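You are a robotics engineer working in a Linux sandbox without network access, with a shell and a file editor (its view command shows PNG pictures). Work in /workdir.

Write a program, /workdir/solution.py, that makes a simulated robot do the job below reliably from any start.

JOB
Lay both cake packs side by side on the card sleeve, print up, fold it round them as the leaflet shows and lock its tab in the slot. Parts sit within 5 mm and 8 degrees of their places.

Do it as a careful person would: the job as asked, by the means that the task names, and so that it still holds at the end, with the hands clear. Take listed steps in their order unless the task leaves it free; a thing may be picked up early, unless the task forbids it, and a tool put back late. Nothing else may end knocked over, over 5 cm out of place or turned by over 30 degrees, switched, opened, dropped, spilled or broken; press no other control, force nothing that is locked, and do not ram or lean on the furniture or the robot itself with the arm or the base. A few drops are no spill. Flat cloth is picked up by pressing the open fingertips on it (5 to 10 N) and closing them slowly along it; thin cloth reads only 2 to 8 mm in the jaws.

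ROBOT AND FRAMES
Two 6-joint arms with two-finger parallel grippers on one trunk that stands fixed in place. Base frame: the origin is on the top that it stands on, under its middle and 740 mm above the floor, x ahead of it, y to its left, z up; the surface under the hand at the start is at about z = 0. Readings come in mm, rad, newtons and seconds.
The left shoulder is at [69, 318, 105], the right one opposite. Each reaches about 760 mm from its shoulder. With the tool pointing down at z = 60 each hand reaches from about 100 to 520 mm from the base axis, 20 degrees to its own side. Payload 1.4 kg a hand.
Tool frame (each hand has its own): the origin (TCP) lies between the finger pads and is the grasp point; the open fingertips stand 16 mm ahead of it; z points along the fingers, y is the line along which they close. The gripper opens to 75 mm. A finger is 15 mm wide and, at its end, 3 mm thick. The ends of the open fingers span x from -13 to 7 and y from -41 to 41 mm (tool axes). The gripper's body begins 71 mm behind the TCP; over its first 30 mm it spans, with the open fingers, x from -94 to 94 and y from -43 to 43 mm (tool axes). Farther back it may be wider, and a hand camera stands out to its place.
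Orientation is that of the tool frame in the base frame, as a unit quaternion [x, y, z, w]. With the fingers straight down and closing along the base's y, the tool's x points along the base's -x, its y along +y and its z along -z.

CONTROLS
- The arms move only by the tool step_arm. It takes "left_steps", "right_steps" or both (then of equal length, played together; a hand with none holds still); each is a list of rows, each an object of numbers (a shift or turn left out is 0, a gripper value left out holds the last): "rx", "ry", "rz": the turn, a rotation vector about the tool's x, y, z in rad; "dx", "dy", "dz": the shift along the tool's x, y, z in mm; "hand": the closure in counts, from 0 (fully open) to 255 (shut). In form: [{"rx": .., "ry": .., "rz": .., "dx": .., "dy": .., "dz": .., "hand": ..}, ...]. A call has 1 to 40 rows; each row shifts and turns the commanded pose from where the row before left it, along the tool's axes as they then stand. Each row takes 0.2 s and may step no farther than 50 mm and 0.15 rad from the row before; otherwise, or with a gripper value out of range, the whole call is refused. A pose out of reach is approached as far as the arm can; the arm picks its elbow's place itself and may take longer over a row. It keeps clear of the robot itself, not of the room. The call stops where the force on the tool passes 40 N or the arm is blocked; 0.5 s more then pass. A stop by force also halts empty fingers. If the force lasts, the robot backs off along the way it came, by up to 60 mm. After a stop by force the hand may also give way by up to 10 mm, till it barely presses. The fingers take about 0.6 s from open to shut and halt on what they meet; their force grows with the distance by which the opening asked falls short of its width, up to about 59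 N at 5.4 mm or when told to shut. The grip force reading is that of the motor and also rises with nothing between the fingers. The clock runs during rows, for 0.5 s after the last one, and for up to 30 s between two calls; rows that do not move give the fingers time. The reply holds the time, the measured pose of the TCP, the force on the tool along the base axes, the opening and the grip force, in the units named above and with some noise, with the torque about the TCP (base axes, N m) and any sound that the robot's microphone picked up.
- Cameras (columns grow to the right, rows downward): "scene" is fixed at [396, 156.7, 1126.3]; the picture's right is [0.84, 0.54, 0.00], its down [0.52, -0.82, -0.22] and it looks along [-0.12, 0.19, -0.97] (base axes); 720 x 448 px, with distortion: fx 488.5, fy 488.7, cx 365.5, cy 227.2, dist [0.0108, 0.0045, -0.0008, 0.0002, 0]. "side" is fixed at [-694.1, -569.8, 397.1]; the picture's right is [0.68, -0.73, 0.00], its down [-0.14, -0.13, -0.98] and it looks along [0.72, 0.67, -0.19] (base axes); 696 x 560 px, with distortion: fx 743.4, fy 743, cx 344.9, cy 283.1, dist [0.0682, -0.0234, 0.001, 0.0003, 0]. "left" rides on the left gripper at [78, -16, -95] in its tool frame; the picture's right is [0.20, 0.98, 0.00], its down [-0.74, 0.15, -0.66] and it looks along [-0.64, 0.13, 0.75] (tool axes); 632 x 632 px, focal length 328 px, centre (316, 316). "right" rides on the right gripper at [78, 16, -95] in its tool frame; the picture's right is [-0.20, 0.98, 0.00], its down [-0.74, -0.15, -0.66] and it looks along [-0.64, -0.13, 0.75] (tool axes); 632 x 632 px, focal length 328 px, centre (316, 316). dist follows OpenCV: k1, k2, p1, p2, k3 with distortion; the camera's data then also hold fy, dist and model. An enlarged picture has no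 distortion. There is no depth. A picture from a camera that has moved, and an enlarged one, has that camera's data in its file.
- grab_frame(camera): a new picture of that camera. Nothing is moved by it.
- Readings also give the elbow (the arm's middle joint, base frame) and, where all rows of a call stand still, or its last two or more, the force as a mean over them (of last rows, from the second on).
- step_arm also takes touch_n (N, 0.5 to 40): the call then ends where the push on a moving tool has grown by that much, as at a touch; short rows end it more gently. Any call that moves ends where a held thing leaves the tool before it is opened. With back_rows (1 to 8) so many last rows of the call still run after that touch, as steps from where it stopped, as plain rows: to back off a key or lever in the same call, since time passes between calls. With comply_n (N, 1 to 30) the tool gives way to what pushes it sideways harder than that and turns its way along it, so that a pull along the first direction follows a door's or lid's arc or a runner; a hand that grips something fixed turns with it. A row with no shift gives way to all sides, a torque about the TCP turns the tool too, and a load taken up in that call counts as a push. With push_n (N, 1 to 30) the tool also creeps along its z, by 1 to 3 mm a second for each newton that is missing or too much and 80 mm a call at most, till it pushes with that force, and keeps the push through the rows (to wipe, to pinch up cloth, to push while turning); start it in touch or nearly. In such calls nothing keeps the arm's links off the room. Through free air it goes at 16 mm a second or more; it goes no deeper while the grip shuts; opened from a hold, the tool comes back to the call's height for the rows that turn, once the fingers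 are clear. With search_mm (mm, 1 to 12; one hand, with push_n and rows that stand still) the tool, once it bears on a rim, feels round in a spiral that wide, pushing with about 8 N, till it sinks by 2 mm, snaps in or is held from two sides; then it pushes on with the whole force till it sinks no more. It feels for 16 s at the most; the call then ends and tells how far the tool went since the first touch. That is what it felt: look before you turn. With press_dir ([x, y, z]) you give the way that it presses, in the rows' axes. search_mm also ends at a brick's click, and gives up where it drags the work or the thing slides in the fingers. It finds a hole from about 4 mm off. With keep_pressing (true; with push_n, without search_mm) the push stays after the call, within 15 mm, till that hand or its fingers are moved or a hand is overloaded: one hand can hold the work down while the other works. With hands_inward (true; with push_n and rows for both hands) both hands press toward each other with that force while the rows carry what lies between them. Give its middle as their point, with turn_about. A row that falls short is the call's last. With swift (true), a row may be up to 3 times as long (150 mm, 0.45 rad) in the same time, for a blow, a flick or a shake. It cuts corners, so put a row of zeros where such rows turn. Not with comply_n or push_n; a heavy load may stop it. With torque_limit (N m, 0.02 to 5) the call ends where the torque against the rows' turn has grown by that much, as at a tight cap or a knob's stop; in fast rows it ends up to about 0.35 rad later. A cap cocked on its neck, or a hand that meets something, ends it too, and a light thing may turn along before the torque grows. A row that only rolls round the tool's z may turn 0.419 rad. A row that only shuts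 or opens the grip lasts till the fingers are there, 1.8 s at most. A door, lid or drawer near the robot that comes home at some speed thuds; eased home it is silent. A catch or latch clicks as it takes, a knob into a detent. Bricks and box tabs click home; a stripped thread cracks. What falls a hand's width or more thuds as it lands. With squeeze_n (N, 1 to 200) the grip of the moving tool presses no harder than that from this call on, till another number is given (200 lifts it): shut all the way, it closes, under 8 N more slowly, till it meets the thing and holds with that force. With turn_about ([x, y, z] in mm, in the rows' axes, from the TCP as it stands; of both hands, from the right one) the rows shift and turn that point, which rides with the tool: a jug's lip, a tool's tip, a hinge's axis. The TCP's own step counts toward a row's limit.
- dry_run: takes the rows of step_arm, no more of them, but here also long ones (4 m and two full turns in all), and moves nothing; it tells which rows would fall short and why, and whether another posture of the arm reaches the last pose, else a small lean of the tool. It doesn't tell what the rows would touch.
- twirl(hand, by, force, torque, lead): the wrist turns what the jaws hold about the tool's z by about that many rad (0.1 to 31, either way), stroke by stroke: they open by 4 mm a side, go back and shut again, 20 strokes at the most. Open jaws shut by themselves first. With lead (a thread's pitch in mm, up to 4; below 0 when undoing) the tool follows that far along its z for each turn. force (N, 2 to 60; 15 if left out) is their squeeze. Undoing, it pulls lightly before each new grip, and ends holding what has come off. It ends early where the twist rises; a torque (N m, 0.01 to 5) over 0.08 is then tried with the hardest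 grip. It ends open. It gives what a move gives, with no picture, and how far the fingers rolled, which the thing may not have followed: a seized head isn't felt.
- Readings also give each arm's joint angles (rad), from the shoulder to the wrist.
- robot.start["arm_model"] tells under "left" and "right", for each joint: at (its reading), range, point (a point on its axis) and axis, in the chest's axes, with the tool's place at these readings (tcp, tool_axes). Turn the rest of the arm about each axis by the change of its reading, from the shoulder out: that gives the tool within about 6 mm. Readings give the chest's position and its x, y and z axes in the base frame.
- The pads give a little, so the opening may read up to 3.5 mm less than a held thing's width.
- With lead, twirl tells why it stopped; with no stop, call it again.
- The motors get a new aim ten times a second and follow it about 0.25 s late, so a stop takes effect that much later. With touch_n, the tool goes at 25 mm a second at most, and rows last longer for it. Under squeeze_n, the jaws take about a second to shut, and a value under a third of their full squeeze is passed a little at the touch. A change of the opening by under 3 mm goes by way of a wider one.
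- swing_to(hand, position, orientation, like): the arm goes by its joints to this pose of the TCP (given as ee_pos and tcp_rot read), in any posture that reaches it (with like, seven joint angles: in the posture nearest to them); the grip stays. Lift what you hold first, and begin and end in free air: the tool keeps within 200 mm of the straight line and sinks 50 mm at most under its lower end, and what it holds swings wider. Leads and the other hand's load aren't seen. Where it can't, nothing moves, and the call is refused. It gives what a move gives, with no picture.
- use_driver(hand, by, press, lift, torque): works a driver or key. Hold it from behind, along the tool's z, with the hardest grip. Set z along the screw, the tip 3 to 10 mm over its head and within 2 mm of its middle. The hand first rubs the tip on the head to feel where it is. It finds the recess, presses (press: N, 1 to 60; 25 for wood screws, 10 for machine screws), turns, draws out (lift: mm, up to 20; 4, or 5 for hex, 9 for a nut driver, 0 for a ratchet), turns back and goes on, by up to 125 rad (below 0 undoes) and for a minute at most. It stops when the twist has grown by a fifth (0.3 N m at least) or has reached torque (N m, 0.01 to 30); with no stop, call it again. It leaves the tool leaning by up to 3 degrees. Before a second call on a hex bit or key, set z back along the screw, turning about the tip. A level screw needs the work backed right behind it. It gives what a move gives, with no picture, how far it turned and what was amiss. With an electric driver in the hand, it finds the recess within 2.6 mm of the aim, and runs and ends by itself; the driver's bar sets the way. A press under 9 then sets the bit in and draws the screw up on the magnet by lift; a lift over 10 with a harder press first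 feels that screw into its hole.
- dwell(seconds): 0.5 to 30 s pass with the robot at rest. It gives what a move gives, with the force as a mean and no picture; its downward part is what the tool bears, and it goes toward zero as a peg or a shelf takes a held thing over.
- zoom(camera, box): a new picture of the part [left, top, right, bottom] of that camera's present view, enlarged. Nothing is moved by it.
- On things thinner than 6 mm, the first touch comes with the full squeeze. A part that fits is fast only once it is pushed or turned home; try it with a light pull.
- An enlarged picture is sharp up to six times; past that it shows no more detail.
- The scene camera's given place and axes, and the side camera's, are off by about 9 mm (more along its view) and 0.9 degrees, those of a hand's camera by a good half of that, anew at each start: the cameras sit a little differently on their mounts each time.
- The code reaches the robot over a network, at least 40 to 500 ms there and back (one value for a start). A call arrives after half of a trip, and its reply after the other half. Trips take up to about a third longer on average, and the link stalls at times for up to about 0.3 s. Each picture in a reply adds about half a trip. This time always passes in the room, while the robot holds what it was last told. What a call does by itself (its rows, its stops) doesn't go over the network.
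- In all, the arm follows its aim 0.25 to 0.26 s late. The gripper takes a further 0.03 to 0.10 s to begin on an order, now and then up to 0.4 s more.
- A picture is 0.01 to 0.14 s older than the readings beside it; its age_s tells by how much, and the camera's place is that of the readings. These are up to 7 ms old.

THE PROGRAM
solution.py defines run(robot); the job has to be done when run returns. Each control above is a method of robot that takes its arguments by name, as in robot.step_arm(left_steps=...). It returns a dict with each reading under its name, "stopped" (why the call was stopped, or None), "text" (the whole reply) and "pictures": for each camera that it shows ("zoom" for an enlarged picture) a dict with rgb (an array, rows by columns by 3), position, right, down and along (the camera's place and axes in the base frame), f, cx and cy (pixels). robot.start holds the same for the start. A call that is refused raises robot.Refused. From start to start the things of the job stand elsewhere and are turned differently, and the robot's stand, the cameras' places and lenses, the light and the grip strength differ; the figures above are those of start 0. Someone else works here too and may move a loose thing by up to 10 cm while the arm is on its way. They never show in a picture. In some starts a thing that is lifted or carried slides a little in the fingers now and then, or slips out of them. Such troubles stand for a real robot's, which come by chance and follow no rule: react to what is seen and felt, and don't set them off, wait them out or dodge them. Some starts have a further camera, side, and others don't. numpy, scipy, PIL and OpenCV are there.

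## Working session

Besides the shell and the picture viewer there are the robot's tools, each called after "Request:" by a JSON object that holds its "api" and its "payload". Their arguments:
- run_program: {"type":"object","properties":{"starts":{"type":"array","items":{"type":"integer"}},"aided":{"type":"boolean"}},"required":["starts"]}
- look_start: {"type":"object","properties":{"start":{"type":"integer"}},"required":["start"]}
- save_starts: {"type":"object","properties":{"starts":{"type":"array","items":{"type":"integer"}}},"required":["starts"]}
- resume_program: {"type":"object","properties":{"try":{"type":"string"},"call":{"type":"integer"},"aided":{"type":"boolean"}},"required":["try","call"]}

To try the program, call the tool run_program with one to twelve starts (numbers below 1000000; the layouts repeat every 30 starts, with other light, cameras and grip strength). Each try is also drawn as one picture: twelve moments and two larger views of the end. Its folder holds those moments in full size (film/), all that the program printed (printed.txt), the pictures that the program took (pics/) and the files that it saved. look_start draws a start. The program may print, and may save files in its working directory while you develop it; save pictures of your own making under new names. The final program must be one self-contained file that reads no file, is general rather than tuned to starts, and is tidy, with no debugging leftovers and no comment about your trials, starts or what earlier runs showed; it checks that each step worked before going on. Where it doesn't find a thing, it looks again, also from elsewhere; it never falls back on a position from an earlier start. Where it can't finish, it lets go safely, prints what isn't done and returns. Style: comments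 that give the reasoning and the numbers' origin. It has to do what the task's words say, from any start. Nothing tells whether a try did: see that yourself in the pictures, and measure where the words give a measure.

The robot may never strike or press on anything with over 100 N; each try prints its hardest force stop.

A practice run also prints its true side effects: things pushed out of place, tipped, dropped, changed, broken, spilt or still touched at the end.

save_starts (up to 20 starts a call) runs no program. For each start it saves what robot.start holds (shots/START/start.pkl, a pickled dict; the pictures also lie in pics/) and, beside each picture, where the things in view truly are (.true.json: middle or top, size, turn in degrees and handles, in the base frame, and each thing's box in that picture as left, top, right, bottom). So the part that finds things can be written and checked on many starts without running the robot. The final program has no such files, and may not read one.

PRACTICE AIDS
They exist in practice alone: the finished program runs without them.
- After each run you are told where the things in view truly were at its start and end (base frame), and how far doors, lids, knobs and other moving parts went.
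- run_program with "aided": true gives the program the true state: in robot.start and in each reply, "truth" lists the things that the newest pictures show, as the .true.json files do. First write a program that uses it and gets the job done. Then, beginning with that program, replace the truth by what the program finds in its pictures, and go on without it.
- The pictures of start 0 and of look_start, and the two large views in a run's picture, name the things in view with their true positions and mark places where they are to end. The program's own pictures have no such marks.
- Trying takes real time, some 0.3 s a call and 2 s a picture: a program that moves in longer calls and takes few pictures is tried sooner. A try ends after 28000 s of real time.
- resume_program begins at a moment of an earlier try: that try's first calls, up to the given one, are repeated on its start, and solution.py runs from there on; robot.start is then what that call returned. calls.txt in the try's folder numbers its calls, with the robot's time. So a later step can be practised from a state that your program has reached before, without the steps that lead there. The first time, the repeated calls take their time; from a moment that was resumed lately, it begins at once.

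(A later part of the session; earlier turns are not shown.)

Request:
{"api": "run_program", "payload": {"starts": [148,134,144,178,153,155,158,151,156,159], "aided": true}}

```text
start 148: the program ran to its end; ended at 406 s after 190 calls; force stops 0; side effects: none; picture: runs/079_start148/film.png
truly, at the start (base frame, mm): card sleeve middle [269.0, 204.0, 1.0], turned -171.0 degrees; cake pack middle [425.0, 391.0, 20.0], turned -15.0 degrees; cake pack middle [441.0, 572.0, 20.0], turned 146.0 degrees; twin pack leaflet middle [338.0, -20.0, 133.0], turned -142.0 degrees; card sleeve side wall middle [188.0, 191.0, 1.0], turned to -0.0 degrees (shut 90.0, open 0.0); card sleeve top panel middle [113.0, 179.0, 1.0], turned to -0.0 degrees (shut 90.0, open 0.0); card sleeve tab wall middle [41.0, 167.0, 8.0], turned to 20.0 degrees (shut 90.0, open 0.0)
truly, at the end (base frame, mm): card sleeve middle [363.0, 417.0, 1.0], turned 119.0 degrees; cake pack middle [347.0, 443.0, 22.0], turned 28.0 degrees; cake pack middle [373.0, 401.0, 22.0], turned -152.0 degrees; card sleeve tab wall middle [385.0, 376.0, 23.0], turned to 87.9 degrees (shut 90.0, open 0.0); card sleeve top panel middle [359.0, 424.0, 44.0], turned to 91.1 degrees (shut 90.0, open 0.0); twin pack leaflet middle [338.0, -20.0, 133.0], turned -142.0 degrees; card sleeve side wall middle [334.0, 470.0, 23.0], turned to 88.8 degrees (shut 90.0, open 0.0)
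truly, parts that move: card sleeve side wall turns from 90 (shut) to 0 (open) degrees: -0 at the start, -0 to 94.4 on the way, 88.8 at the end; card sleeve top panel turns from 90 (shut) to 0 (open) degrees: -0 at the start, -0 to 91.1 on the way, 91.1 at the end; card sleeve tab wall turns from 90 (shut) to 0 (open) degrees: 20 at the start, 19.6 to 141.8 on the way, 87.9 at the end
Both packs are in the sleeve, and its tab is locked.
END 190 calls 526s T[363 417 119] f[89, 91, 88] P(30.5,1.4,22/89) P(-18.8,-1.0,22/89) | B[363 420 119] f[88 92 87] P(32.4,0.9,22/90) P(-18.1,-1.1,22/90)

start 134: the program ran to its end; ended at 450 s after 232 calls; force stops 0; side effects: none; picture: runs/079_start134/film.png
truly, at the start (base frame, mm): card sleeve middle [101.0, 138.0, 1.0], turned -120.0 degrees; cake pack middle [265.0, 219.0, 20.0], turned -147.0 degrees; cake pack middle [272.0, 417.0, 20.0], turned -161.0 degrees; twin pack leaflet middle [257.0, -39.0, 133.0], turned -138.0 degrees; card sleeve tab wall middle [-16.0, -61.0, 8.0], turned to 20.0 degrees (shut 90.0, open 0.0); card sleeve top panel middle [21.0, 3.0, 1.0], turned to -0.0 degrees (shut 90.0, open 0.0); card sleeve side wall middle [59.0, 67.0, 1.0], turned to -0.0 degrees (shut 90.0, open 0.0)
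truly, at the end (base frame, mm): card sleeve middle [357.0, 429.0, 1.0], turned 128.0 degrees; cake pack middle [369.0, 414.0, 22.0], turned -142.0 degrees; cake pack middle [337.0, 453.0, 22.0], turned -141.0 degrees; card sleeve tab wall middle [386.0, 393.0, 23.0], turned to 87.6 degrees (shut 90.0, open 0.0); card sleeve top panel middle [352.0, 436.0, 44.0], turned to 92.6 degrees (shut 90.0, open 0.0); card sleeve side wall middle [319.0, 477.0, 23.0], turned to 87.3 degrees (shut 90.0, open 0.0); twin pack leaflet middle [257.0, -39.0, 133.0], turned -138.0 degrees
truly, parts that move: card sleeve tab wall turns from 90 (shut) to 0 (open) degrees: 20 at the start, 19.6 to 140.3 on the way, 87.6 at the end; card sleeve top panel turns from 90 (shut) to 0 (open) degrees: -0 at the start, -0.3 to 92.6 on the way, 92.6 at the end; card sleeve side wall turns from 90 (shut) to 0 (open) degrees: -0 at the start, -0 to 95.6 on the way, 87.3 at the end
Both packs are in the sleeve, and its tab is locked.
END 232 calls 613s T[357 429 128] f[87, 93, 88] P(-19.2,-0.2,22/90) P(31.2,1.0,22/91) | B[339 438 130] f[87 93 86] P(31.9,0.6,22/90) P(-18.6,-0.6,22/90)

start 144: the program ran to its end; ended at 387 s after 234 calls; force stops 0; side effects: none; picture: runs/079_start144/film.png
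truly, at the start (base frame, mm): card sleeve middle [239.0, 244.0, 1.0], turned 131.0 degrees; cake pack middle [264.0, 397.0, 20.0], turned -53.0 degrees; cake pack middle [372.0, 430.0, 20.0], turned -41.0 degrees; card sleeve tab wall middle [86.0, 418.0, 8.0], turned to 20.0 degrees (shut 90.0, open 0.0); twin pack leaflet middle [361.0, -6.0, 133.0], turned -145.0 degrees; card sleeve top panel middle [135.0, 362.0, 1.0], turned to -0.0 degrees (shut 90.0, open 0.0); card sleeve side wall middle [184.0, 306.0, 1.0], turned to -0.0 degrees (shut 90.0, open 0.0)
truly, at the end (base frame, mm): card sleeve middle [394.0, 415.0, 1.0], turned 115.0 degrees; cake pack middle [399.0, 400.0, 22.0], turned 25.0 degrees; cake pack middle [380.0, 447.0, 22.0], turned -155.0 degrees; card sleeve tab wall middle [412.0, 375.0, 23.0], turned to 84.2 degrees (shut 90.0, open 0.0); card sleeve top panel middle [389.0, 426.0, 44.0], turned to 96.7 degrees (shut 90.0, open 0.0); card sleeve side wall middle [367.0, 472.0, 23.0], turned to 83.1 degrees (shut 90.0, open 0.0); twin pack leaflet middle [361.0, -6.0, 133.0], turned -145.0 degrees
truly, parts that move: card sleeve tab wall turns from 90 (shut) to 0 (open) degrees: 20 at the start, 19.8 to 140.9 on the way, 84.2 at the end; card sleeve top panel turns from 90 (shut) to 0 (open) degrees: -0 at the start, -0.1 to 96.7 on the way, 96.7 at the end; card sleeve side wall turns from 90 (shut) to 0 (open) degrees: -0 at the start, -0 to 95.7 on the way, 83.1 at the end
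Both packs are in the sleeve, and its tab is locked.
END 234 calls 535s T[394 415 115] f[83, 97, 84] P(-15.7,1.8,22/90) P(34.9,-0.8,22/90) | B[400 414 114] f[82 97 84] P(-14.2,1.0,22/90) P(35.1,-0.9,22/90)

start 178: the program ran to its end; ended at 550 s after 284 calls; force stops 0; side effects: none; picture: runs/079_start178/film.png
truly, at the start (base frame, mm): card sleeve middle [269.0, 204.0, 1.0], turned -171.0 degrees; cake pack middle [425.0, 391.0, 20.0], turned -15.0 degrees; cake pack middle [441.0, 572.0, 20.0], turned 146.0 degrees; twin pack leaflet middle [338.0, -20.0, 133.0], turned -142.0 degrees; card sleeve side wall middle [188.0, 191.0, 1.0], turned to -0.0 degrees (shut 90.0, open 0.0); card sleeve top panel middle [113.0, 179.0, 1.0], turned to -0.0 degrees (shut 90.0, open 0.0); card sleeve tab wall middle [41.0, 167.0, 8.0], turned to 20.0 degrees (shut 90.0, open 0.0)
truly, at the end (base frame, mm): card sleeve middle [379.0, 467.0, 1.0], turned 130.0 degrees; cake pack middle [389.0, 455.0, 22.0], turned 39.0 degrees; cake pack middle [356.0, 493.0, 22.0], turned -141.0 degrees; card sleeve tab wall middle [407.0, 433.0, 23.0], turned to 84.7 degrees (shut 90.0, open 0.0); card sleeve top panel middle [372.0, 476.0, 44.0], turned to 96.4 degrees (shut 90.0, open 0.0); card sleeve side wall middle [339.0, 515.0, 23.0], turned to 83.5 degrees (shut 90.0, open 0.0); twin pack leaflet middle [338.0, -20.0, 133.0], turned -142.0 degrees
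truly, parts that move: card sleeve side wall turns from 90 (shut) to 0 (open) degrees: -0 at the start, -0.1 to 99.3 on the way, 83.5 at the end; card sleeve top panel turns from 90 (shut) to 0 (open) degrees: -0 at the start, -0.1 to 99 on the way, 96.4 at the end; card sleeve tab wall turns from 90 (shut) to 0 (open) degrees: 20 at the start, 19.4 to 140.2 on the way, 84.7 at the end
Setback: stopped in row 3 (left hand): the held thing left the tool; the commanded pose is now the measured one
Setback: the top cannot be made out
Both packs are in the sleeve, and its tab is locked.
END 284 calls 729s T[379 467 130] f[84, 96, 85] P(-15.6,0.1,22/89) P(34.7,0.9,22/89) | B[376 454 130] f[83 96 85] P(34.9,0.9,22/90) P(-14.4,-0.1,22/89)

start 153: the program ran to its end; ended at 464 s after 240 calls; force stops 1, the hardest at 40 N; side effects: none; picture: runs/079_start153/film.png
truly, at the start (base frame, mm): card sleeve middle [201.0, 216.0, 1.0], turned 155.0 degrees; cake pack middle [332.0, 318.0, 20.0], turned 144.0 degrees; cake pack middle [359.0, 499.0, 20.0], turned 102.0 degrees; twin pack leaflet middle [411.0, 16.0, 133.0], turned -137.0 degrees; card sleeve tab wall middle [-10.0, 312.0, 8.0], turned to 20.0 degrees (shut 90.0, open 0.0); card sleeve top panel middle [57.0, 282.0, 1.0], turned to -0.0 degrees (shut 90.0, open 0.0); card sleeve side wall middle [126.0, 251.0, 1.0], turned to -0.0 degrees (shut 90.0, open 0.0)
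truly, at the end (base frame, mm): card sleeve middle [362.0, 412.0, 1.0], turned 114.0 degrees; cake pack middle [372.0, 396.0, 22.0], turned 25.0 degrees; cake pack middle [349.0, 441.0, 22.0], turned -155.0 degrees; card sleeve top panel middle [359.0, 420.0, 44.0], turned to 92.1 degrees (shut 90.0, open 0.0); card sleeve side wall middle [337.0, 468.0, 23.0], turned to 87.8 degrees (shut 90.0, open 0.0); card sleeve tab wall middle [381.0, 371.0, 23.0], turned to 89.2 degrees (shut 90.0, open 0.0); twin pack leaflet middle [411.0, 16.0, 133.0], turned -137.0 degrees
truly, parts that move: card sleeve tab wall turns from 90 (shut) to 0 (open) degrees: 20 at the start, 19.4 to 142.6 on the way, 89.2 at the end; card sleeve top panel turns from 90 (shut) to 0 (open) degrees: -0 at the start, -0.2 to 92.1 on the way, 92.1 at the end; card sleeve side wall turns from 90 (shut) to 0 (open) degrees: -0 at the start, -0.2 to 95.7 on the way, 87.8 at the end
Setback: stopped in row 16 (left hand): the held thing left the tool; the commanded pose is now the measured one
Setback: stopped in row 3 (left hand): the force on the tool passed its limit at 40 N (the readings are from after the 
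Both packs are in the sleeve, and its tab is locked.
END 240 calls 602s T[362 412 114] f[88, 92, 89] P(-18.7,-2.6,22/91) P(31.8,0.1,22/91) | B[359 404 115] f[87 92 88] P(32.7,-0.1,22/91) P(-17.7,-2.6,22/90)

start 155: the program ran to its end; ended at 841 s after 475 calls; force stops 0; side effects: none; picture: runs/079_start155/film.png
truly, at the start (base frame, mm): card sleeve middle [158.0, -167.0, 1.0], turned -158.0 degrees; cake pack middle [213.0, -332.0, 20.0], turned 93.0 degrees; cake pack middle [-4.0, -537.0, 20.0], turned -65.0 degrees; card sleeve side wall middle [81.0, -197.0, 1.0], turned to -0.0 degrees (shut 90.0, open 0.0); card sleeve top panel middle [11.0, -225.0, 1.0], turned to -0.0 degrees (shut 90.0, open 0.0)
truly, at the end (base frame, mm): card sleeve middle [160.0, -645.0, 1.0], turned -167.0 degrees; cake pack middle [179.0, -640.0, 22.0], turned 103.0 degrees; cake pack middle [130.0, -651.0, 22.0], turned -77.0 degrees
truly, parts that move: card sleeve side wall turns from 90 (shut) to 0 (open) degrees: -0 at the start, -0 to 95.7 on the way, 88.6 at the end; card sleeve top panel turns from 90 (shut) to 0 (open) degrees: -0 at the start, -0.1 to 91.4 on the way, 91.4 at the end; card sleeve tab wall turns from 90 (shut) to 0 (open) degrees: 20 at the start, 19.8 to 141.9 on the way, 89.9 at the end
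Setback: right hand out of reach, approached as far as the arm can: row 16 (row 16: the arm would meet the robot's body
Setback: the packs do not come to lie in their places
Setback: right hand out of reach, approached as far as the arm can: row 23 (row 23: the arm would meet the robot's body
Setback: the fingers came down on something
Both packs are in the sleeve, and its tab is locked.
END 475 calls 1097s T[ 160 -645 -167] f[89, 91, 90] P(-19.6,-0.6,22/90) P(30.6,-0.9,22/90) | B[ 168 -647 -167] f[88 92 89] P(31.3,-0.8,22/90) P(-18.6,-0.5,22/90)

start 158: the program ran to its end; ended at 458 s after 240 calls; force stops 0; side effects: none; picture: runs/079_start158/film.png
truly, at the start (base frame, mm): card sleeve middle [200.0, 241.0, 1.0], turned -107.0 degrees; cake pack middle [395.0, 307.0, 20.0], turned 55.0 degrees; cake pack middle [434.0, 450.0, 20.0], turned 152.0 degrees; card sleeve tab wall middle [132.0, 20.0, 8.0], turned to 20.0 degrees (shut 90.0, open 0.0); twin pack leaflet middle [438.0, 64.0, 133.0], turned -147.0 degrees; card sleeve side wall middle [176.0, 162.0, 1.0], turned to -0.0 degrees (shut 90.0, open 0.0); card sleeve top panel middle [153.0, 90.0, 1.0], turned to -0.0 degrees (shut 90.0, open 0.0)
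truly, at the end (base frame, mm): card sleeve middle [421.0, 484.0, 1.0], turned 136.0 degrees; cake pack middle [397.0, 505.0, 22.0], turned 46.0 degrees; cake pack middle [435.0, 472.0, 22.0], turned -134.0 degrees; card sleeve tab wall middle [454.0, 452.0, 23.0], turned to 86.8 degrees (shut 90.0, open 0.0); card sleeve top panel middle [414.0, 490.0, 44.0], turned to 92.4 degrees (shut 90.0, open 0.0); card sleeve side wall middle [376.0, 526.0, 23.0], turned to 87.6 degrees (shut 90.0, open 0.0); twin pack leaflet middle [438.0, 64.0, 133.0], turned -147.0 degrees
truly, parts that move: card sleeve tab wall turns from 90 (shut) to 0 (open) degrees: 20 at the start, 19.5 to 139.6 on the way, 86.8 at the end; card sleeve side wall turns from 90 (shut) to 0 (open) degrees: -0 at the start, -0 to 94.6 on the way, 87.6 at the end; card sleeve top panel turns from 90 (shut) to 0 (open) degrees: -0 at the start, -0.4 to 92.4 on the way, 92.4 at the end
Both packs are in the sleeve, and its tab is locked.
END 240 calls 576s T[421 484 136] f[88, 92, 87] P(31.9,1.6,22/90) P(-18.4,-1.1,22/90) | B[404 489 138] f[86 93 86] P(32.0,0.1,22/90) P(-17.7,-2.0,22/90)

start 151: the program ran to its end; ended at 414 s after 209 calls; force stops 0; side effects: none; picture: runs/079_start151/film.png
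truly, at the start (base frame, mm): card sleeve middle [219.0, 256.0, 1.0], turned -138.0 degrees; cake pack middle [213.0, 436.0, 20.0], turned -75.0 degrees; cake pack middle [415.0, 560.0, 20.0], turned 161.0 degrees; twin pack leaflet middle [342.0, 113.0, 133.0], turned -143.0 degrees; card sleeve side wall middle [158.0, 201.0, 1.0], turned to -0.0 degrees (shut 90.0, open 0.0)
truly, at the end (base frame, mm): card sleeve middle [441.0, 526.0, 1.0], turned 133.0 degrees; cake pack middle [453.0, 513.0, 22.0], turned -137.0 degrees; cake pack middle [418.0, 548.0, 22.0], turned -137.0 degrees; card sleeve tab wall middle [472.0, 493.0, 23.0], turned to 88.6 degrees (shut 90.0, open 0.0); card sleeve top panel middle [435.0, 533.0, 44.0], turned to 91.7 degrees (shut 90.0, open 0.0); card sleeve side wall middle [399.0, 571.0, 23.0], turned to 88.2 degrees (shut 90.0, open 0.0); twin pack leaflet middle [342.0, 113.0, 133.0], turned -143.0 degrees
truly, parts that move: card sleeve side wall turns from 90 (shut) to 0 (open) degrees: -0 at the start, -0 to 95.8 on the way, 88.2 at the end; card sleeve top panel turns from 90 (shut) to 0 (open) degrees: -0 at the start, -0.2 to 91.7 on the way, 91.7 at the end; card sleeve tab wall turns from 90 (shut) to 0 (open) degrees: 20 at the start, 19.5 to 141.6 on the way, 88.6 at the end
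Both packs are in the sleeve, and its tab is locked.
END 209 calls 530s T[441 526 133] f[88, 92, 89] P(-17.7,0.1,22/90) P(31.8,1.8,22/90) | B[426 530 134] f[88 92 88] P(31.4,1.0,22/90) P(-19.0,-0.5,22/90)

start 156: the program ran to its end; ended at 589 s after 268 calls; force stops 0; side effects: none; picture: runs/079_start156/film.png
truly, at the start (base frame, mm): card sleeve middle [128.0, 173.0, 1.0], turned 151.0 degrees; cake pack middle [243.0, 302.0, 20.0], turned 51.0 degrees; cake pack middle [396.0, 431.0, 20.0], turned 111.0 degrees; twin pack leaflet middle [428.0, 34.0, 133.0], turned -130.0 degrees; card sleeve top panel middle [-10.0, 249.0, 1.0], turned to -0.0 degrees (shut 90.0, open 0.0); card sleeve tab wall middle [-75.0, 285.0, 8.0], turned to 20.0 degrees (shut 90.0, open 0.0); card sleeve side wall middle [55.0, 213.0, 1.0], turned to -0.0 degrees (shut 90.0, open 0.0)
truly, at the end (base frame, mm): card sleeve middle [449.0, 509.0, 1.0], turned 127.0 degrees; cake pack middle [462.0, 496.0, 22.0], turned 36.0 degrees; cake pack middle [431.0, 536.0, 22.0], turned -144.0 degrees; card sleeve tab wall middle [476.0, 473.0, 23.0], turned to 86.9 degrees (shut 90.0, open 0.0); card sleeve top panel middle [443.0, 516.0, 44.0], turned to 92.9 degrees (shut 90.0, open 0.0); card sleeve side wall middle [412.0, 558.0, 23.0], turned to 87.0 degrees (shut 90.0, open 0.0); twin pack leaflet middle [428.0, 34.0, 133.0], turned -130.0 degrees
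truly, parts that move: card sleeve top panel turns from 90 (shut) to 0 (open) degrees: -0 at the start, -0.3 to 92.9 on the way, 92.9 at the end; card sleeve tab wall turns from 90 (shut) to 0 (open) degrees: 20 at the start, 19.4 to 140.7 on the way, 86.9 at the end; card sleeve side wall turns from 90 (shut) to 0 (open) degrees: -0 at the start, -0 to 95.7 on the way, 87 at the end
Both packs are in the sleeve, and its tab is locked.
END 268 calls 724s T[449 509 127] f[87, 93, 87] P(-18.2,-2.6,22/89) P(32.4,-1.9,22/89) | B[458 504 127] f[86 93 87] P(-16.9,-3.1,22/89) P(32.7,-2.6,22/89)

start 159: the program ran to its end; ended at 389 s after 188 calls; force stops 0; side effects: none; picture: runs/079_start159/film.png
truly, at the start (base frame, mm): card sleeve middle [246.0, 214.0, 1.0], turned 110.0 degrees; cake pack middle [336.0, 496.0, 20.0], turned -83.0 degrees; cake pack middle [422.0, 401.0, 20.0], turned 33.0 degrees; card sleeve tab wall middle [167.0, 431.0, 8.0], turned to 20.0 degrees (shut 90.0, open 0.0); card sleeve top panel middle [192.0, 362.0, 1.0], turned to -0.0 degrees (shut 90.0, open 0.0); card sleeve side wall middle [218.0, 292.0, 1.0], turned to -0.0 degrees (shut 90.0, open 0.0); twin pack leaflet middle [456.0, 87.0, 133.0], turned -135.0 degrees
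truly, at the end (base frame, mm): card sleeve middle [372.0, 436.0, 1.0], turned 119.0 degrees; cake pack middle [356.0, 463.0, 22.0], turned -151.0 degrees; cake pack middle [383.0, 420.0, 22.0], turned -151.0 degrees; card sleeve tab wall middle [394.0, 396.0, 23.0], turned to 88.2 degrees (shut 90.0, open 0.0); twin pack leaflet middle [456.0, 87.0, 133.0], turned -135.0 degrees; card sleeve top panel middle [368.0, 443.0, 44.0], turned to 91.1 degrees (shut 90.0, open 0.0); card sleeve side wall middle [342.0, 490.0, 23.0], turned to 88.8 degrees (shut 90.0, open 0.0)
truly, parts that move: card sleeve tab wall turns from 90 (shut) to 0 (open) degrees: 20 at the start, 19.9 to 139.9 on the way, 88.2 at the end; card sleeve top panel turns from 90 (shut) to 0 (open) degrees: -0 at the start, -0.1 to 91.1 on the way, 91.1 at the end; card sleeve side wall turns from 90 (shut) to 0 (open) degrees: -0 at the start, -0 to 95.7 on the way, 88.8 at the end
Setback: the pack slipped out of the fingers
Both packs are in the sleeve, and its tab is locked.
END 188 calls 505s T[372 436 119] f[89, 91, 88] P(31.4,0.9,22/90) P(-19.3,-1.9,22/90) | B[380 438 118] f[88 92 87] P(-18.6,-2.5,22/90) P(31.8,0.6,22/90)
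```

```bash
cd /workdir; cp -r src bak/src_079; grep -B9 -A6 "Setback: stopped in row 3" runs/079_start153/log.txt | grep -v "^   " | cut -c1-200; echo; grep "Setback\|< release\|< pick_up\|^plan" runs/079_start155/log.txt | sed 's/B\[.*T\[/T[/' | cut -c1-130 | tail -32
```

```text
plan [198.6 208.2] 156.0 -> [345.9 400.9] 114.0 room [-21.3  38.7] cam 1.0 len 371 aside []
60 > slide [204s]
61 travel miss 0.7 lag [ 0.  -1.9  4.2 -3.6  4.1  0.4] head [ 1 -1  1 -1  1  1] err [-2.5  1.5 -0.9 -0.1  1.4 -3.4]
62 see hand [0, 1, 2] ok[0] no[] [83  0  9]/[83  0  9] 0.2s jump[-0.9 -0.1 -1.2] B[198 208 156] f[ 0  0 20] P(-79.4,-346.6,20/142) P(-189.7,-218.5,20/118)
62 > press [210s]
66 settle 2.5 -> 1.2 in 3
68 < press sunk 0.5 B[-30.2  -1.1   2.6] A[31.9 -1.2  2.5] w62.1 miss0.2 F[0.3, -2.1, 9.3]
70 restate 0.0 -> 0.8
Setback: stopped in row 3 (left hand): the force on the tool passed its limit at 40 N (the readings are from after the stop); the commanded pose is now the measured one
70 > let_go [217s]
72 < let_go B[-35.1   3.   47.8] A[35.1  3.2 47.6] w70.2 miss1.3 F[0.1, -0.1, -1.1] T[200 217 155] f[0, 0, 20] P(-188.5,-218.1,20/119) P(-78.8,-344.6,20/143)
73 travel miss 3.0 lag [-0.1  3.1 -8.8  7.2 -2.9  2. ] head [-1  1 -1  1 -1  1] err [  0.8  -1.5 -10.1   9.6  -0.8  -1.3]
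74 see hand [0, 1, 2] ok[0, 1, 2] no[] [171  39 104]/[171  39 104] 0.5s jump[-0.8  3.2  0.7] B[198 209 156] f[ 0  0 20] P(-80.3,-344.2,20/142) P(-189.3,-216.8,20/118)
74 > bring_sleeve [225s]

119 < release T[ 157 -643 -167] f[0, 0, 20] P(-131.1,-572.2,20/9) P(34.3,-2.8,22/90)
126 < pick_up T[ 157 -643 -167] f[0, 0, 20] P(-131.1,-572.2,20/9) P(34.3,-2.8,44/90 tilt1)
135 < release T[ 157 -643 -167] f[0, 0, 20] P(-131.1,-572.2,20/9) P(34.5,-1.8,22/90)
143 < pick_up T[ 157 -643 -167] f[0, 0, 20] P(-131.1,-572.2,20/9) P(34.8,-5.0,42/90 tilt1)
153 < release T[ 157 -643 -167] f[0, 0, 20] P(-131.1,-572.2,20/9) P(34.3,-2.8,22/90)
160 < pick_up T[ 157 -643 -167] f[0, 0, 20] P(-131.1,-572.2,20/9) P(34.5,-1.8,44/90 tilt1)
169 < release T[ 157 -643 -167] f[0, 0, 20] P(-131.1,-572.2,20/9) P(34.0,-3.8,22/90)
176 < pick_up T[ 157 -643 -167] f[0, 0, 20] P(-131.1,-572.2,20/9) P(35.0,-4.0,43/90)
188 < release T[ 157 -643 -167] f[0, 0, 20] P(-131.1,-572.2,20/9) P(35.5,-2.0,22/90)
195 < pick_up T[ 155 -643 -167] f[0, 0, 20] P(-133.0,-571.7,20/9) P(35.2,-3.0,44/90 tilt1)
203 < release T[ 155 -643 -167] f[0, 0, 20] P(-133.0,-571.7,20/9) P(33.3,-2.6,22/90)
210 < pick_up T[ 155 -643 -167] f[0, 0, 20] P(-133.0,-571.7,20/9) P(34.3,-2.8,43/90 tilt1)
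223 < release T[ 155 -643 -167] f[0, 0, 20] P(-133.0,-571.7,20/9) P(35.5,-2.0,22/90)
230 < pick_up T[ 153 -644 -167] f[0, 0, 20] P(-135.2,-572.3,20/9) P(35.2,-3.0,43/90 tilt1)
240 < release T[ 153 -644 -167] f[0, 0, 20] P(-135.2,-572.3,20/9) P(34.0,-3.8,22/90)
Setback: the packs do not come to lie in their places
257 < pick_up T[ 151 -644 -167] f[0, 0, 20] P(-137.1,-571.8,20/9) P(34.3,-2.8,44/90 tilt1)
268 < release T[ 151 -644 -167] f[0, 0, 20] P(-137.1,-571.8,20/9) P(33.3,-2.6,22/90)
275 < pick_up T[ 150 -644 -167] f[0, 0, 20] P(-138.1,-571.6,20/9) P(33.3,-2.6,44/90)
288 < release T[ 150 -644 -167] f[0, 0, 20] P(-138.1,-571.6,20/9) P(34.5,-1.8,22/90)
295 < pick_up T[ 150 -644 -167] f[0, 0, 20] P(-138.1,-571.6,20/9) P(34.7,-0.8,43/90)
306 < release T[ 150 -644 -167] f[0, 0, 20] P(-138.1,-571.6,20/9) P(34.3,-2.8,22/90)
313 < pick_up T[ 148 -644 -166] f[0, 0, 20] P(-150.0,-568.6,20/8) P(34.0,-4.3,43/89 tilt1)
326 < release T[ 148 -644 -166] f[0, 0, 20] P(-150.0,-568.6,20/8) P(33.5,-2.2,22/89)
Setback: right hand out of reach, approached as far as the arm can: row 23 (row 23: the arm would meet the robot's body; short by 
344 < pick_up T[ 148 -644 -166] f[0, 0, 20] P(-149.8,-567.6,43/9) P(33.5,-2.2,22/89)
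351 < release T[ 148 -644 -166] f[0, 0, 20] P(-24.5,-3.2,22/89) P(33.5,-2.2,22/90)
Setback: the fingers came down on something
372 < pick_up T[ 152 -645 -167] f[0, 0, 20] P(-24.4,-3.6,22/90) P(36.0,-4.2,42/90 tilt1)
384 < release T[ 152 -645 -167] f[0, 0, 20] P(-24.4,-3.6,22/90) P(37.6,-1.5,22/90)
392 < pick_up T[ 152 -645 -167] f[0, 0, 20] P(-24.7,-4.6,42/90 tilt1) P(37.6,-1.5,22/90)
405 < release T[ 152 -645 -167] f[0, 0, 20] P(-22.8,-0.9,22/90) P(37.6,-1.5,22/90)
```

```bash
cd /workdir; ls; ls bak | tail -20; cat dev/final.sh; wc -l src/*.py; grep -n "def lay_packs" -A90 src/g_job.py
```

```text
__pycache__
bak
dev
log.txt
pics
runs
shots
solution.py
src
start0
view
final_075.py
solution_045.py
src_075
src_079
src_1430
src_1530
src_1800
src_1900
src_2010
src_2130
src_2215
src_A2
src_B
src_C
#!/bin/bash
cd /workdir; cat src/[a-z]_*.py | grep -v "self.debug(" > solution.py; python3 -m py_compile solution.py && wc -l solution.py; grep -n "debug" solution.py
   182 src/a_geometry.py
   261 src/b_things.py
   393 src/c_belief.py
   409 src/d_plans.py
   117 src/e_motion.py
   307 src/f_cell.py
   549 src/g_job.py
  2218 total
206:    def lay_packs(self):
207-        """Lay the packs crosswise on the base panel, the one next to the hinges first."""
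208-        places = FIRST_PLACE, FIRST_PLACE - PACK[Y] - GAP
209-        self.look([SLEEVE, *PACKS])
210-        for _ in range(8):
211-            if not self.creased and self.room.folding_room(self.belief.spots()[:1])[0] < SCANT:
212-                self.bring_sleeve()
213-            first, second = sorted(PACKS, key=lambda pack: norm(self.on_sleeve(pack)[:2] - [36, 0]))
214-            if self.lies_at(first, places[0], 5) and self.lies_at(second, places[1] + 2.5, 5):
215-                return
216-            crosswise = shift(0, -PARALLAX * self.camera_side(), CARD) @ turn(Z, np.pi / 2)
217-            if self.lies_at(first, places[0]):
218-                x = self.on_sleeve(first)[X] - PACK[Y] - GAP
219-                self.carry(second, shift(x) @ crosswise, aside=-15)
220-            else:
221-                self.carry(first, shift(places[0]) @ crosswise)
222-        raise Setback('the packs do not come to lie in their places')
223-
224-    def packs_within(self, along, across, degrees):
225-        """Whether both packs are so near (mm along and across the sleeve) to their places."""
226-        spots = np.array(sorted(map(self.on_sleeve, PACKS), key=lambda spot: -spot[X]))
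227-        spots[:, X] -= PACK_PLACES
228-        return (np.abs(spots) < [along, across, rad(degrees)]).all()
229-
230-    def snug_packs(self):
231-        """Nudge the far pack off the slot. The side wall will bring the near one up to it."""
232-        if not self.packs_within(12, 4.7, 7.5):
233-            self.lay_packs()
234-        pack = min(PACKS, key=lambda pack: self.on_sleeve(pack)[X])
235-
236-        def beside(x, z):
237-            return self.hand_at(x - PACK[Y] / 2, z, *NUDGING, -OPEN / 2)
238-
239-        # Seen from beyond, the pack's glossy side mirrors the lip. So the camera stays just over
240-        # its top, 33 mm from the sleeve's middle, from where the lip still shows.
241-        view = beside(-33 - (inv(self.sleeve()) @ beside(0, 58) @ self.mount)[X, 3], 58)
242-        self.travel_to(view, OPEN)
243-        aim = FAR_PLACE
244-        for nudges in range(4):
245-            if len(self.glance()) < 3:
246-                raise Setback('packs and sleeve cannot be made out')
247-            x = self.on_sleeve(pack)[X]
248-            if x > FAR_PLACE - 1.3 or nudges == 3:
249-                return
250-            if nudges:
251-                aim += min(0.7 * (FAR_PLACE - x), 2)
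252-            self.go(beside(x - 8, 54))
253-            self.go(beside(x - 7, 20), 6)
254-            self.arm.settle()
255-            self.go(beside(aim, 20), 2)
256-            self.arm.settle()
257-            self.debug(('square', 2, x))
258-            self.go(beside(x - 6, 54), 6)
259-            self.go(view)
260-            self.belief.loosen(SLEEVE, 1.5, 0.5)
261-            self.belief.loosen(pack, 3, 1.5)
262-
263-    # ---- folding
264-
265-    def see_folds(self, guesses):
266-        """Measure the hinges, which are likely to be near one of these guesses."""
267-        self.belief.bend(guesses[0], 8)
268-        self.guesses = list(guesses)
269-        self.look([SLEEVE, *PACKS])
270-
271-    def curled(self):
272-        """Whether the top stands steep enough to be pushed over, with its tab wall bent."""
273-        side, top, tab = np.degrees(self.belief.folds())
274-        # With the top's hinge less creased, the push would slide the sleeve instead of bending it.
275-        return side + top > 42 and top > 13 and tab > 52
276-
277-    def locked(self):
278-        return np.abs(self.belief.folds() - LOCKED_FOLDS).max() < rad(12)
279-
280-    def pinching(self, folds, along=PINCH_DEPTH):
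281-        """The pose with the tab wall between the pads, and the fingertips `along` from its hinge."""
282-        return self.hand_at(*on_panel(folds, 3, along), pinch_tilt(self.camera_side(), self.arm.side))
283-
284-    def pinch(self):
285-        """Take hold of the tab wall. Returns the hinges' angles as it is then held."""
286-        def astride(along):
287-            x, z, slope = on_panel(np.degrees(self.belief.folds()), 3, along)
288-            lean = max(slope, PINCH_LEAN)
289-            return self.hand_at(x, max(z, lowest + 13 * np.cos(rad(lean))), lean,
290-                                pinch_tilt(self.camera_side(), self.arm.side))
291-
292-        # Opened by 26 mm, the lower fingertip passes 5.5 mm over the table. It keeps higher where
293-        # it comes in from beyond the table's edge, on which it could catch.
294-        inside = self.room.table.inside(placed(self.sleeve(), grid([215, 285], [0], [0]))).min(-1)
295-        lowest = 8 if inside.min() < 0 < inside.max() else 5.5
296-        self.travel_to(shift(z=25) @ astride(62), 26)
```

```bash
cd /workdir; sed -n 1,205p src/g_job.py
```

```text
# ------------------------------------------------------------------------------------ the job

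GAP = 8.5       # left between the packs at first, for the finger that sets the second one down
PARALLAX = 0.6  # seen from one end, a pack on the sleeve seems so much farther off than it is
FIRST_PLACE = 34.0      # the pack next to the hinges is laid 1.5 mm short of the first of them
# The hinges' spring leans the locked sleeve over till its tab wall bears on the far pack. So that
# pack goes as near to the slot as it safely can; 2.5 mm nearer, it would bar the tab's way.
FAR_PLACE = -19.0
STAGGER = 31.0  # so far below the one on the top, a fingertip has good leverage on the tab wall
# How the card may stand with no hand on it: lying, curled, sprung back from the slot, or locked.
LYING_FOLDS = [FLAT_FOLDS, rad([3, 3, 66])]
CURLED_FOLDS = [rad([40, 26, 66]), rad([22, 15, 66])]
SPRUNG_FOLDS, LOCKED_FOLDS = rad([54, 52, 72]), rad([86, 94, 86])


class Job(Cell):
    """The steps of the job. Each looks at how things stand, so it can be begun again."""

    creased = False

    def sleeve(self):
        return self.belief.things()[SLEEVE]

    def camera_side(self):
        """The hand works from the side of the sleeve that its arm is on."""
        return np.sign(placed(inv(self.sleeve()), [[*self.room.base, 0]])[0, Y])

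    def hand_at(self, x, z, lean, tilt, finger=0.0):
        return self.sleeve() @ hand_at(x, z, lean, tilt, self.camera_side(), finger=finger)

    def on_sleeve(self, pack):
        """A pack's x and y in the sleeve's frame, and its angle from lying crosswise."""
        x, y, yaw = spot_of(inv(self.sleeve()) @ self.belief.things()[pack])
        return np.array([x, y + PARALLAX * self.camera_side(), wrapped(yaw - np.pi / 2, np.pi)])

    def disturb(self, mm, degrees):
        """Allow for the sleeve having moved so much, and the packs on it by a third of that."""
        for thing, share in (SLEEVE, 1), (PACKS[0], 1 / 3), (PACKS[1], 1 / 3):
            self.belief.loosen(thing, share * mm, share * degrees)

    # ---- sliding the sleeve

    def bring_sleeve(self):
        """Slide the flat sleeve to a place where the hand has room for the whole fold."""
        for strokes in range(36):
            sleeve, *packs = self.belief.spots()
            path, aside = self.slides.plan(sleeve, packs)
            here, there = self.room.folding_room(path[[0, -1]])[0]
            gap = max(sleeve_to_pack(sleeve, pack) for pack in packs)
            # It gets less choosy with each stroke, but uses the safety margins only if it must.
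            if gap > 22 and here > np.clip(there - 5 - strokes, np.clip(there - 4, SCANT, 0), 24):
                return
            if aside:
                self.carry(PACKS[aside[0][0]], inv(self.sleeve()) @ flat(aside[0][1]))
            else:
                self.slide(SLEEVE, self.slides.stroke(path, packs), *SLEEVE_PRESSES)
        raise Setback('the sleeve does not get to a place with room for folding')

    def slide(self, thing, spots, presses, width, newtons):
        """Slide a thing through these spots under the two fingertips, as far as they have room."""
        moves = inv(flat(spots[0])) @ flat(spots)
        tools = flat(spots)[:, None] @ presses
        # The friction on the table, about 0.4 of the push, would tip the soft wrist.
        ways = np.gradient(placed(tools, FINGERTIPS), axis=0)
        pushes = DOWN + 0.4 * (ways / (norm(ways, axis=-1, keepdims=True) + 0.01)).mean(-2)
        boxes = self.boxes(set(PACKS) - {thing})
        room = np.stack([self.room.pressing_room(tools, width, n * pushes, boxes) for n in newtons], 1)
        room[0] = np.minimum(room[0], [self.room.pressing_room(tools[0], width, n * DOWN) for n in newtons])
        room[0] = np.minimum(room[0], self.room.room_for(shift(z=30) @ tools[0], width))
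        room = np.minimum.accumulate(room)
        merit = ((np.minimum(room, 15) + 15 * (room > -3)).clip(0).sum(0)
                 * np.linspace(1, 0.7, len(presses)) * np.power(newtons, 0.4)[:, None])
        hard, way = np.unravel_index(merit.argmax(), merit.shape)
        press, done = presses[way], room[:, hard, way] > -3
        if done.sum() < 2:
            raise Setback(f'the fingers cannot get at {NAMES[thing]}')
        if not self.hover(shift(z=30) @ flat(spots[0]) @ press, width, thing):
            return
        start = self.belief.things()[thing]
        pressed = self.press(start @ press, newtons[hard])
        try:
            self.glide(start @ moves[done] @ inv(start) @ pressed, force=newtons[hard] * pushes[done, way])
        finally:
            slid = spot_of(inv(start) @ self.tool() @ inv(pressed) @ start)
            self.belief.put(thing, start @ flat(slid))
            self.belief.loosen(thing, 5 + 0.1 * norm(slid[:2]) + 20 * abs(slid[2]), 3 + 15 * abs(slid[2]))
        self.debug(('stroke', spot_of(moves[done][-1]), slid, newtons[hard], way))
        self.draw_back()
        self.look([thing])

    # ---- laying the packs

    def drag_out(self, pack):
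        """Drag a pack that no grip fits to where the hand has room."""
        spot, other = self.belief.spots()[[pack, 3 - pack]]
        angle, length = rad(np.arange(0, 360, 15)), np.arange(0, 125, 5)[:, None]
        spots = spot + length[..., None] * np.c_[np.cos(angle), np.sin(angle), 0 * angle]
        free = self.room.resting_room(spots, other)
        merit = np.minimum(self.room.upright_room(spots), 30) + np.minimum(free, 15) - length / 20
        merit[~np.logical_and.accumulate(free > np.minimum(free[0], 0) - 3) | (length < 20)] = -np.inf
        last, way = np.unravel_index(merit.argmax(), merit.shape)
        if not last:
            raise Setback('a pack is out of reach')
        self.slide(pack, spots[:last + 1, way], *PACK_PRESSES)

    def choose_grip(self, pack, place):
        """A grip and opening that fit where the pack is and is to go, and the place for it."""
        T, places = self.belief.things()[pack], place @ turn(Z, np.array([0, np.pi]))
        q = self.room.joints_for(T @ GRIPS)
        there = self.room.joints_for((self.sleeve() @ places)[:, None] @ GRIPS)
        room = np.minimum(self.room.gripping_room(T, GRIPS),
                          self.room.gripping_room(self.sleeve() @ places, GRIPS))
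        merit = np.minimum(room, 30) - 20 * AWKWARD - 2 * np.nan_to_num(norm(there - q, axis=-1))
        # A leaning grip tips the pack a little: good enough to park it, not to lay it in place.
        merit[(room < -4) | (place[Z, 3] > CARD / 2) & (AWKWARD > 1)] = -np.inf
        widths = np.array([OPEN, 64, 56])
        others = self.boxes(set(PACKS) - {pack})
        beside = np.array([self.room.clearance(q, width, others) for width in widths])
        merit = merit + (2 * np.minimum(beside, 0) + widths[:, None] / 4)[:, None]
        width, way, grip = np.unravel_index(merit.argmax(), merit.shape)
        if not np.isfinite(merit.max()):
            return None
        return GRIPS[grip], widths[width], places[way]

    def pick_up(self, pack, place):
        """Grip a pack and lift it. Returns its place, turned the way that suits the grip."""
        for _ in range(5):
            choice = self.choose_grip(pack, place)
            if choice is None:
                return None
            grip, width, turned = choice
            if self.hover(shift(z=HOVER - GRIP_HEIGHT) @ self.belief.things()[pack] @ grip, width, pack):
                break
        else:
            raise Setback('things do not stay where they are')
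        T = self.belief.things()[pack]
        self.go(shift(z=HOVER - GRIP_HEIGHT - 6) @ T @ grip)
        self.arm.settle(1.2 if width < OPEN else 3)
        self.go(T @ grip, 8)
        self.belief.loosen(pack, 2, 2)
        if self.tool()[Z, 3] > (T @ grip)[Z, 3] + 9:
            raise Setback('the fingers came down on something')
        self.arm.settle(2.5)
        self.arm.grip(0, squeeze=15)
        if not self.holds_pack():
            self.belief.loosen(pack, 20, 10)
            raise Setback('the fingers did not get the pack')
        # The pads centre it and line it up; along them it stays as it lay.
        held = vector_of(inv(grip) @ inv(T) @ self.tool()) * [1, 0, 1, 0, 1, 0]
        self.belief.put(pack, inv(grip @ pose(held)), [5, 0.5, 3, 0.02, 0.07, 0.02])
        self.belief.held = pack
        self.rise(24, 8)
        return turned

    def holds_pack(self):
        # The pads give, so a pack reads up to 3.5 mm less than its width; held askew it reads more.
        return PACK[Y] - 4.5 < self.arm.width < PACK[Y] + 10

    def check_hold(self):
        if not self.holds_pack():
            raise Setback('the pack slipped out of the fingers')

    def release(self, height, width, spread=2.0):
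        """Open the hand and rise. The pack is then below it, to within about `spread` mm."""
        pack, T = self.belief.held, self.tool() @ self.load()
        self.belief.held = None
        self.belief.put(pack, shift(z=height) @ flat(spot_of(T)), [spread, spread, 0, 0, 0, spread / 50])
        self.arm.grip(width)
        self.rise(HOVER - GRIP_HEIGHT, 6)

    def carry(self, pack, place, aside=0.0):
        """Move a pack to this pose in the sleeve's frame, coming in from `aside` along its x."""
        turned = self.pick_up(pack, place)
        if turned is None:
            sleeve, *packs = self.belief.spots()
            cost, spot = self.slides.parking(packs[pack - 1], packs[2 - pack], sleeve[None])
            if cost == np.inf or place[Z, 3] < CARD / 2:
                return self.drag_out(pack)
            return self.carry(pack, inv(self.sleeve()) @ flat(spot))

        def over(height, x=0.0):
            return self.sleeve() @ shift(x, 0, height) @ turned @ inv(self.load())

        self.check_hold()
        self.travel_to(over(22, aside))
        self.check_hold()
        self.glance()
        self.go(over(22))
        self.arm.settle()
        self.go(over(5), 6)
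        self.arm.settle(0.9)
        self.check_hold()
        self.go(over(-2), 3)
        self.release(place[Z, 3], PACK[Y] + (4 if aside else 12))
        self.belief.loosen(SLEEVE, 1, 0.5)
        if aside:
            self.belief.loosen(3 - pack, 2, 1)
        if pack not in self.glance():
            self.look([pack])

    def lies_at(self, pack, x, play=2.5):
        return (np.abs(self.on_sleeve(pack) - [x, 0, 0]) < [play, 2.1, rad(4)]).all()
```

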